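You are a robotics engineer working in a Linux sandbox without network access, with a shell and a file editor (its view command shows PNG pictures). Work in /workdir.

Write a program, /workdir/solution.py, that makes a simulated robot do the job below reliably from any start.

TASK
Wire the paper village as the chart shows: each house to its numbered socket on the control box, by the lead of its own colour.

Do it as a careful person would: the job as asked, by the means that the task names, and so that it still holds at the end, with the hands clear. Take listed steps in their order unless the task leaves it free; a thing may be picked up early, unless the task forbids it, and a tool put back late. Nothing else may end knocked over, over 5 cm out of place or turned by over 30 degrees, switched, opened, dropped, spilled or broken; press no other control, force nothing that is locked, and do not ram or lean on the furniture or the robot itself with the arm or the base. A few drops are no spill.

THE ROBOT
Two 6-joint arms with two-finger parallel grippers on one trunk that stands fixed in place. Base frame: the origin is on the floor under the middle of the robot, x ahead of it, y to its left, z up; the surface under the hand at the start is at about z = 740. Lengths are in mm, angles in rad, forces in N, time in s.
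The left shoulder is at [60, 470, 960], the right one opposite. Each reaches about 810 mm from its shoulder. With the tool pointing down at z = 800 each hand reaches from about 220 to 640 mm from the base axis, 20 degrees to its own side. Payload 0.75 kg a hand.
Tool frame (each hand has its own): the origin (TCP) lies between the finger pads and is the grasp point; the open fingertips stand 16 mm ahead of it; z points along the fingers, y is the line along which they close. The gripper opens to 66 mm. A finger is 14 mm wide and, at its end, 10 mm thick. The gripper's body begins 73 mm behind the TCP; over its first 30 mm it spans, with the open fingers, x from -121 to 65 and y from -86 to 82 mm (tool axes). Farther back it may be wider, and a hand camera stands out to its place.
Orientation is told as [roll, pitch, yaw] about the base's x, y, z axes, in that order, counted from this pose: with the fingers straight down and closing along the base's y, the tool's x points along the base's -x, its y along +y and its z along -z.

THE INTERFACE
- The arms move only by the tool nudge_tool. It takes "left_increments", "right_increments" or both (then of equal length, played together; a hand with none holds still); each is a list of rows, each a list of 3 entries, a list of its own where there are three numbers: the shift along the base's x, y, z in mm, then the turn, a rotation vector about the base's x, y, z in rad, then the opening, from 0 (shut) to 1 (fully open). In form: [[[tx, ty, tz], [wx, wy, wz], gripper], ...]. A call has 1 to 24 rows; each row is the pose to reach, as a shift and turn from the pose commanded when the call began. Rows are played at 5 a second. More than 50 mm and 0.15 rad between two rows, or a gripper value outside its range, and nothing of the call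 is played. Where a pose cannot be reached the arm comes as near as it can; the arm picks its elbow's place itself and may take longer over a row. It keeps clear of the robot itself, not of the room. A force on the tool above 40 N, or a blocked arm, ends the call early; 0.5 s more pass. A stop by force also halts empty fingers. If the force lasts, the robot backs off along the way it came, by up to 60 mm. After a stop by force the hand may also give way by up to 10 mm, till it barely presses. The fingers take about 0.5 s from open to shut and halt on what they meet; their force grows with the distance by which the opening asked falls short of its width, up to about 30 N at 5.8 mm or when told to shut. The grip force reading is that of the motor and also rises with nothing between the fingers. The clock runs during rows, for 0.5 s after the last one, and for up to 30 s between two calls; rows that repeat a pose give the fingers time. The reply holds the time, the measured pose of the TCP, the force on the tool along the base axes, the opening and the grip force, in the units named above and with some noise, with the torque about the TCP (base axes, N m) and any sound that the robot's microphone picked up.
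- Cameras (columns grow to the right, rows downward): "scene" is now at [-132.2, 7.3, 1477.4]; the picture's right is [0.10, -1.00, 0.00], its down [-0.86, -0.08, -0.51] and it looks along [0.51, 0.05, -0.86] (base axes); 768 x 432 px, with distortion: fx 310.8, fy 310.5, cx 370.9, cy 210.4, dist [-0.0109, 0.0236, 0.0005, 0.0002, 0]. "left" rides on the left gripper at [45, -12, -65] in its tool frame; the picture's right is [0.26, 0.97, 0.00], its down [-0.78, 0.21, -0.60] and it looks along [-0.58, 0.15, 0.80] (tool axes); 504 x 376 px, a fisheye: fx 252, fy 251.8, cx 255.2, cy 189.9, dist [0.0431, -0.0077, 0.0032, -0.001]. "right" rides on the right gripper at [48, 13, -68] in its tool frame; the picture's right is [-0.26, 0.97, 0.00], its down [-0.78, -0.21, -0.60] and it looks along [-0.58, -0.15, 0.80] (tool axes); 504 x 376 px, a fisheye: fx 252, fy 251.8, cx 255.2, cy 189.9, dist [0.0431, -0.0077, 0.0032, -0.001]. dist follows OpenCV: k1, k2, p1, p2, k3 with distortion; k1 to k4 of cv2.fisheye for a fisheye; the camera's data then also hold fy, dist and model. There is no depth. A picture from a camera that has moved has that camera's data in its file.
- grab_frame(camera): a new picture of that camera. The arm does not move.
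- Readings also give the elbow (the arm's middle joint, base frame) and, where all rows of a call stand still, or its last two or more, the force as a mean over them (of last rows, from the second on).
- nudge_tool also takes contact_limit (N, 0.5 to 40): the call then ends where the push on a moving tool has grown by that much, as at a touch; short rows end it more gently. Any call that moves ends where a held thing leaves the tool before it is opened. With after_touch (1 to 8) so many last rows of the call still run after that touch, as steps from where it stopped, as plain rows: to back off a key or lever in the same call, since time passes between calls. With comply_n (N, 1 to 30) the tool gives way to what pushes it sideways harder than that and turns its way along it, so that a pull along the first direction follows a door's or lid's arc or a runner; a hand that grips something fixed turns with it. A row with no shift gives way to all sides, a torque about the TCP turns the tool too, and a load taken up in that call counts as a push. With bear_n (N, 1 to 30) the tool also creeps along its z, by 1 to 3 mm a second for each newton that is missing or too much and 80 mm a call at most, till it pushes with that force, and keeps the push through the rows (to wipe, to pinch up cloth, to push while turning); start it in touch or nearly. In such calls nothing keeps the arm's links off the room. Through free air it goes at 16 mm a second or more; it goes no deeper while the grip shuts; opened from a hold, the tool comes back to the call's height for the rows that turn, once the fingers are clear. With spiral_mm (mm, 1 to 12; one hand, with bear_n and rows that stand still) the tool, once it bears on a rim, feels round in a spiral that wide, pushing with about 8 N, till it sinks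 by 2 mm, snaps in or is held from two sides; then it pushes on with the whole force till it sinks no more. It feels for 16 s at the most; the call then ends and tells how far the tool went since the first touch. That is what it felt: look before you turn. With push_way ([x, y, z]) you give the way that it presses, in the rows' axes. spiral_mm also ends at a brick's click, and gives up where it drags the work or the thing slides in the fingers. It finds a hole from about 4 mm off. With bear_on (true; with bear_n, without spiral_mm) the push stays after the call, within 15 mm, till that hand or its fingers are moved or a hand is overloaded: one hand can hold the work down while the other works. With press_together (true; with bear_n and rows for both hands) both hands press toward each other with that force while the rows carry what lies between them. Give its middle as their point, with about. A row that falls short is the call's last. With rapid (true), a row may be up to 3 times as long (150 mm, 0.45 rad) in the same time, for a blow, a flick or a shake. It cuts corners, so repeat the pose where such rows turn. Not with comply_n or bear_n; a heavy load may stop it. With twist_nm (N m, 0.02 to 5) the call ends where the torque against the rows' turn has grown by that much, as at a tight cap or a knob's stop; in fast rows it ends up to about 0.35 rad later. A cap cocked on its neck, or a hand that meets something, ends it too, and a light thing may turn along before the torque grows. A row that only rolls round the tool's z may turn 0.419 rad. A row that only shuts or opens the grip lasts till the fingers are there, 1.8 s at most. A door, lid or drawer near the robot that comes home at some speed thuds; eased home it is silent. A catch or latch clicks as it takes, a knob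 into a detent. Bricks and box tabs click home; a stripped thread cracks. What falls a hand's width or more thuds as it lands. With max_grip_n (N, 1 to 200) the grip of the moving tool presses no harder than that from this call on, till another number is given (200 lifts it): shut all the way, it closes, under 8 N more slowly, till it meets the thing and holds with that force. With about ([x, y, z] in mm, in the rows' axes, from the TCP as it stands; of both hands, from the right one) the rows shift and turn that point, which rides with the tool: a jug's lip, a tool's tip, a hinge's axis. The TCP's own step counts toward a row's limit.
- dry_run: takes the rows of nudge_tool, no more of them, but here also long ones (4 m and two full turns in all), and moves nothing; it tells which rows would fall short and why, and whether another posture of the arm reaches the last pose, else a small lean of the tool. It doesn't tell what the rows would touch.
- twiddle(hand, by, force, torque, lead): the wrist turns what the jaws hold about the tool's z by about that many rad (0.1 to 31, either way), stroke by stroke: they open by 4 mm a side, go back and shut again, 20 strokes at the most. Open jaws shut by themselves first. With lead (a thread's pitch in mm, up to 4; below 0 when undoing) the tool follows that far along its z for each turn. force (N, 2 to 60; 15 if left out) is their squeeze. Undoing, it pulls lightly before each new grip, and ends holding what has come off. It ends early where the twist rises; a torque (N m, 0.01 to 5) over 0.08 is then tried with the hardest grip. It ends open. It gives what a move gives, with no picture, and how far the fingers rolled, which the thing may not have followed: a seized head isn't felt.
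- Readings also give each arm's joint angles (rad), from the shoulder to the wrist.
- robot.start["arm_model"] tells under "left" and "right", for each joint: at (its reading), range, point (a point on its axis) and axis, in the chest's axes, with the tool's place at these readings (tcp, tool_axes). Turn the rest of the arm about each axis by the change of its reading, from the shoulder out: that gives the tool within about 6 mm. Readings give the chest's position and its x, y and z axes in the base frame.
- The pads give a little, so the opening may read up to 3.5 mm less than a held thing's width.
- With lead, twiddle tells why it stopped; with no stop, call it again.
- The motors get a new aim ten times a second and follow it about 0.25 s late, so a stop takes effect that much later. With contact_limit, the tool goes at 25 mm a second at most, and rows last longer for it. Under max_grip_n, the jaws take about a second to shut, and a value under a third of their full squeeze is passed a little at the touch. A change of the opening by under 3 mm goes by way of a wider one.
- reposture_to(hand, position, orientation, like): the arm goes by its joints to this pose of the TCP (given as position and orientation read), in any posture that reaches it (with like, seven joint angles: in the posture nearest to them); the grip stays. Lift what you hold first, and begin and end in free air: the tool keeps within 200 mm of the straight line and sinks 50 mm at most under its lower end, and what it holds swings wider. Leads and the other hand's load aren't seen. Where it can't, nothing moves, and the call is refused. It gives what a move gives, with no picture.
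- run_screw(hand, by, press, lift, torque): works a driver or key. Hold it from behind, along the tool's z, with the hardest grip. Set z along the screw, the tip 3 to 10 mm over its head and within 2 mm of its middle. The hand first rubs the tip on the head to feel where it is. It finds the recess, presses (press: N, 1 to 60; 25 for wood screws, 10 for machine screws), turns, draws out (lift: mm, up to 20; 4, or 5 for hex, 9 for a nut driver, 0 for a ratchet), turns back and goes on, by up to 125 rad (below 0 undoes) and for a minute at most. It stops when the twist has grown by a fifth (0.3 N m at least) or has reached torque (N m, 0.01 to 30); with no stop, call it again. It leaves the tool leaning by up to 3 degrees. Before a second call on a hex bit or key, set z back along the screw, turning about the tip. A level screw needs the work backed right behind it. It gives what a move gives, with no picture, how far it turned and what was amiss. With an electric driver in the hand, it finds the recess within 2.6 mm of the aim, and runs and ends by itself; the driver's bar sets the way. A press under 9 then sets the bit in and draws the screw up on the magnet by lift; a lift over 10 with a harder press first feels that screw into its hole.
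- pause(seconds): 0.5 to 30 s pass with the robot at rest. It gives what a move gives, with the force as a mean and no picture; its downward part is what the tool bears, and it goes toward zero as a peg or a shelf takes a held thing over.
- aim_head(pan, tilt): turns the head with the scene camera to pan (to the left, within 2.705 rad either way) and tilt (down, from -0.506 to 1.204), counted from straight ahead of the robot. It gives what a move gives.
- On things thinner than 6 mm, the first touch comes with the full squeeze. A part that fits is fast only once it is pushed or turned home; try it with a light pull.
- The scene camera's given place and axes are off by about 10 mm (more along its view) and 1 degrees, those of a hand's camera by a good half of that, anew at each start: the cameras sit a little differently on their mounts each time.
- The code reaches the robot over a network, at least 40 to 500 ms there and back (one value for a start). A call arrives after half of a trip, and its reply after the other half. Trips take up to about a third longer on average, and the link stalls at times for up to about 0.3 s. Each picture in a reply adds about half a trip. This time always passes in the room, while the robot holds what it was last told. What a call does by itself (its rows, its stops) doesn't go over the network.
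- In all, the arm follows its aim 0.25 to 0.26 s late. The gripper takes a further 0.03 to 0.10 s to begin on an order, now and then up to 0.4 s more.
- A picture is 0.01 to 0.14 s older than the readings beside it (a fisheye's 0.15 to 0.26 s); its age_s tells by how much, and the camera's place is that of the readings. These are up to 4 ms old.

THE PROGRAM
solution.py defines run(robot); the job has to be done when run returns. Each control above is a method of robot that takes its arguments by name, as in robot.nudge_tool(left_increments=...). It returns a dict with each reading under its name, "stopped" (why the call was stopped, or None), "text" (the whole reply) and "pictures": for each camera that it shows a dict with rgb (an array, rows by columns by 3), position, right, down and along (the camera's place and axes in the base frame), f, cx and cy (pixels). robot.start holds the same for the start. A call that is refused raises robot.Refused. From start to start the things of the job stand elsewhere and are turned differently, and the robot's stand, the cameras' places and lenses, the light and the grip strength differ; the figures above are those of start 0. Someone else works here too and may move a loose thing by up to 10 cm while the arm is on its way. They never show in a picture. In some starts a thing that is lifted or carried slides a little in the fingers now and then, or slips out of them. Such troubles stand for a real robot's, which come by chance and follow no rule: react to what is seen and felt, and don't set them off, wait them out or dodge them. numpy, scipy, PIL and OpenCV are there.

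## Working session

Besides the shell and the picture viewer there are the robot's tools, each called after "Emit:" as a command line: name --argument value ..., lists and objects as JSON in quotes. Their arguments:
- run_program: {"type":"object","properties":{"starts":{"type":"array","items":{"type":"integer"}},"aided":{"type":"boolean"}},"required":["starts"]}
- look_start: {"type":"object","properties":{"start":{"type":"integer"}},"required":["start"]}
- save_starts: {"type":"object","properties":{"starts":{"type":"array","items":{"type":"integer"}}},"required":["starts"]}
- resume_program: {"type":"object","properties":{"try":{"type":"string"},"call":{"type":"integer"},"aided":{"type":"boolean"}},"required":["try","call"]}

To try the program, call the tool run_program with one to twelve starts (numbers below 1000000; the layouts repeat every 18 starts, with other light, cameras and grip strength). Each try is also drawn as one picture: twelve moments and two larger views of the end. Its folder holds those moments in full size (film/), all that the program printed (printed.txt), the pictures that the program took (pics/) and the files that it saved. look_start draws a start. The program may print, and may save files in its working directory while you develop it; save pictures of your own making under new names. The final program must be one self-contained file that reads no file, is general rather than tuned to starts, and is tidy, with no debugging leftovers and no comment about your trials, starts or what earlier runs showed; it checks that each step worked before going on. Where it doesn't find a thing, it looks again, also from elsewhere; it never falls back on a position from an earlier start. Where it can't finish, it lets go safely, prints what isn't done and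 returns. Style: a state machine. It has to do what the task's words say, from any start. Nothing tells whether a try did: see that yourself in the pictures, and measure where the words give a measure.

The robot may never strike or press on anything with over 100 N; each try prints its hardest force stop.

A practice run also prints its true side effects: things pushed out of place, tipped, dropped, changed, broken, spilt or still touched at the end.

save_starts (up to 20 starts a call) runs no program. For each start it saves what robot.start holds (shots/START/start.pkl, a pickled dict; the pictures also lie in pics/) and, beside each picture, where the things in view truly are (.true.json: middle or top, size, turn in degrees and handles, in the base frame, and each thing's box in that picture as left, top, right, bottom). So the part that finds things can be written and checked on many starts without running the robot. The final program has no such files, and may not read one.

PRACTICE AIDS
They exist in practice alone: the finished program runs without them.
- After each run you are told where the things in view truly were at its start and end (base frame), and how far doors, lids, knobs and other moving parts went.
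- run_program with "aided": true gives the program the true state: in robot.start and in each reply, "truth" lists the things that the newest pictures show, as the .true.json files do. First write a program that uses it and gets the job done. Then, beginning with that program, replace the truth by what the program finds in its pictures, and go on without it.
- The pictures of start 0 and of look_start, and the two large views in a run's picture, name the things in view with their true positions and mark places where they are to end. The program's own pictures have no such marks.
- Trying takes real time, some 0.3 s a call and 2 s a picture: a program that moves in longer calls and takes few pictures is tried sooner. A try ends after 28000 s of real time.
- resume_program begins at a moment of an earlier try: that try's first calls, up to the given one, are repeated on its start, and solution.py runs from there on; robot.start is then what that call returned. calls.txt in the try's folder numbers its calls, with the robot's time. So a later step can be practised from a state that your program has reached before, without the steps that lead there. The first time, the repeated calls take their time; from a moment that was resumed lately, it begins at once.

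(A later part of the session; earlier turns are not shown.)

View /workdir/dev/v/h.png

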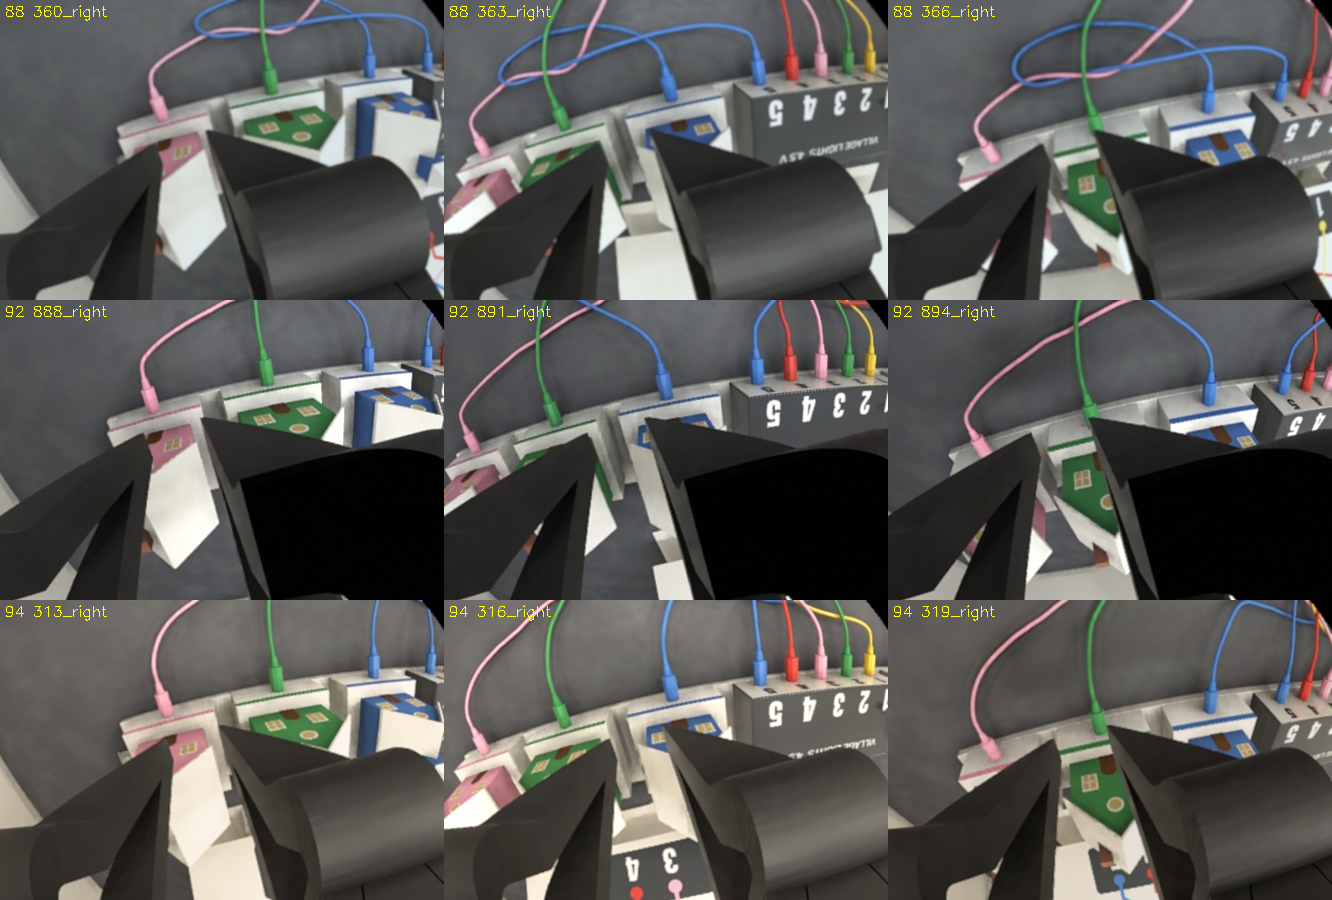

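View /workdir/runs/061_start192/film.png

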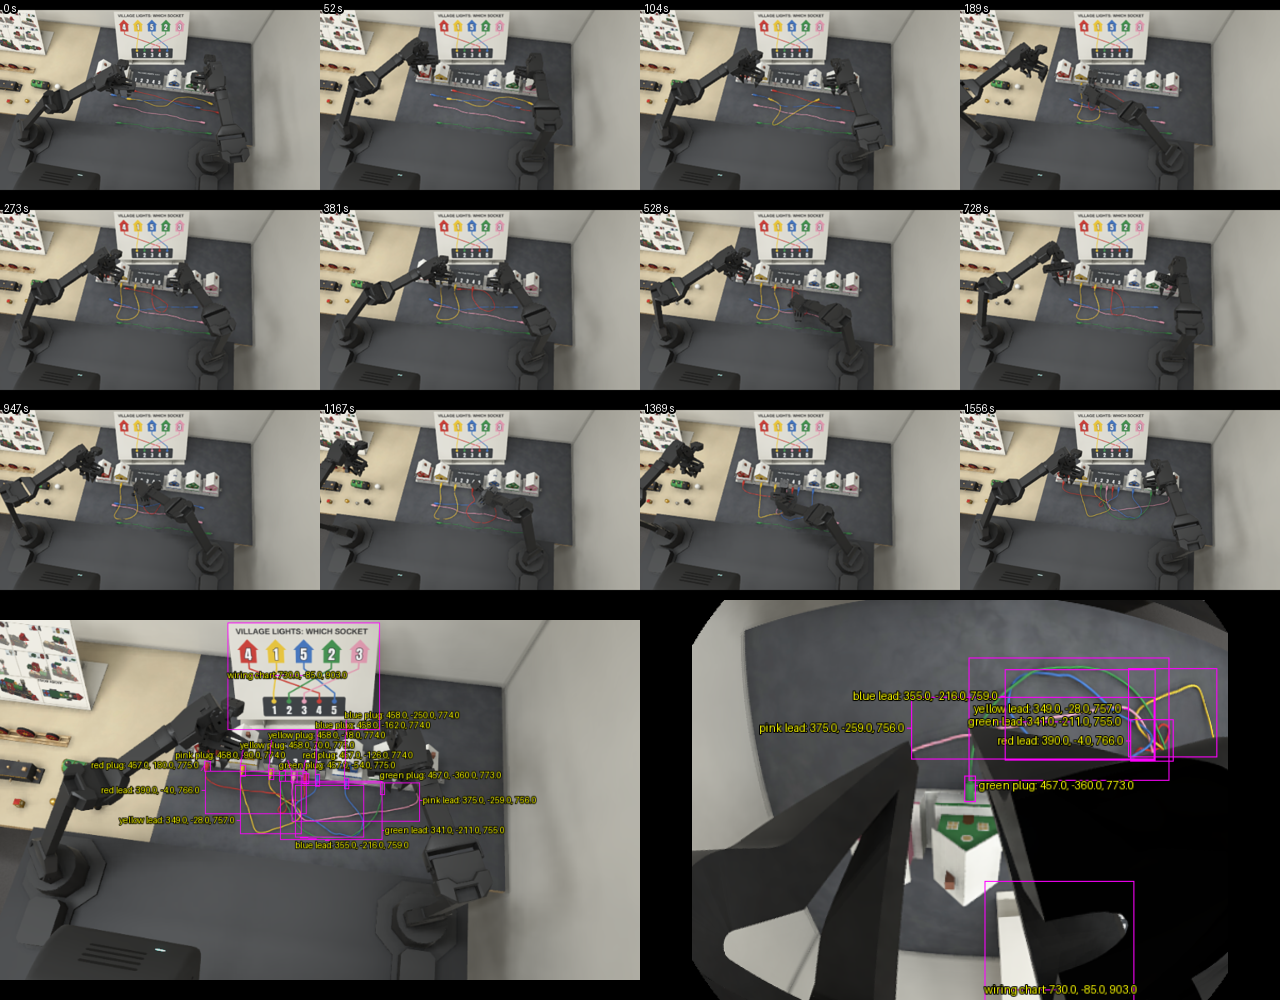

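```bash
cd /workdir; cmp solution.py dev/solution_061.py && echo same; grep -nE "open\(|pickle|truth|/workdir|sys\.|#.*(start [0-9]|run|trial)" solution.py; grep -n "^import\|^from" solution.py; tail -3 solution.py
```

```text
same
7:import re
8:from collections import Counter
9:from functools import cached_property
10:from itertools import combinations, product
12:import cv2
13:import numpy as np
14:from scipy import ndimage
15:from scipy.optimize import least_squares, linear_sum_assignment
16:from scipy.sparse.csgraph import dijkstra
17:from scipy.spatial.distance import cdist
18:from scipy.spatial.transform import Rotation

def run(robot):
    Wiring(robot).run()
```

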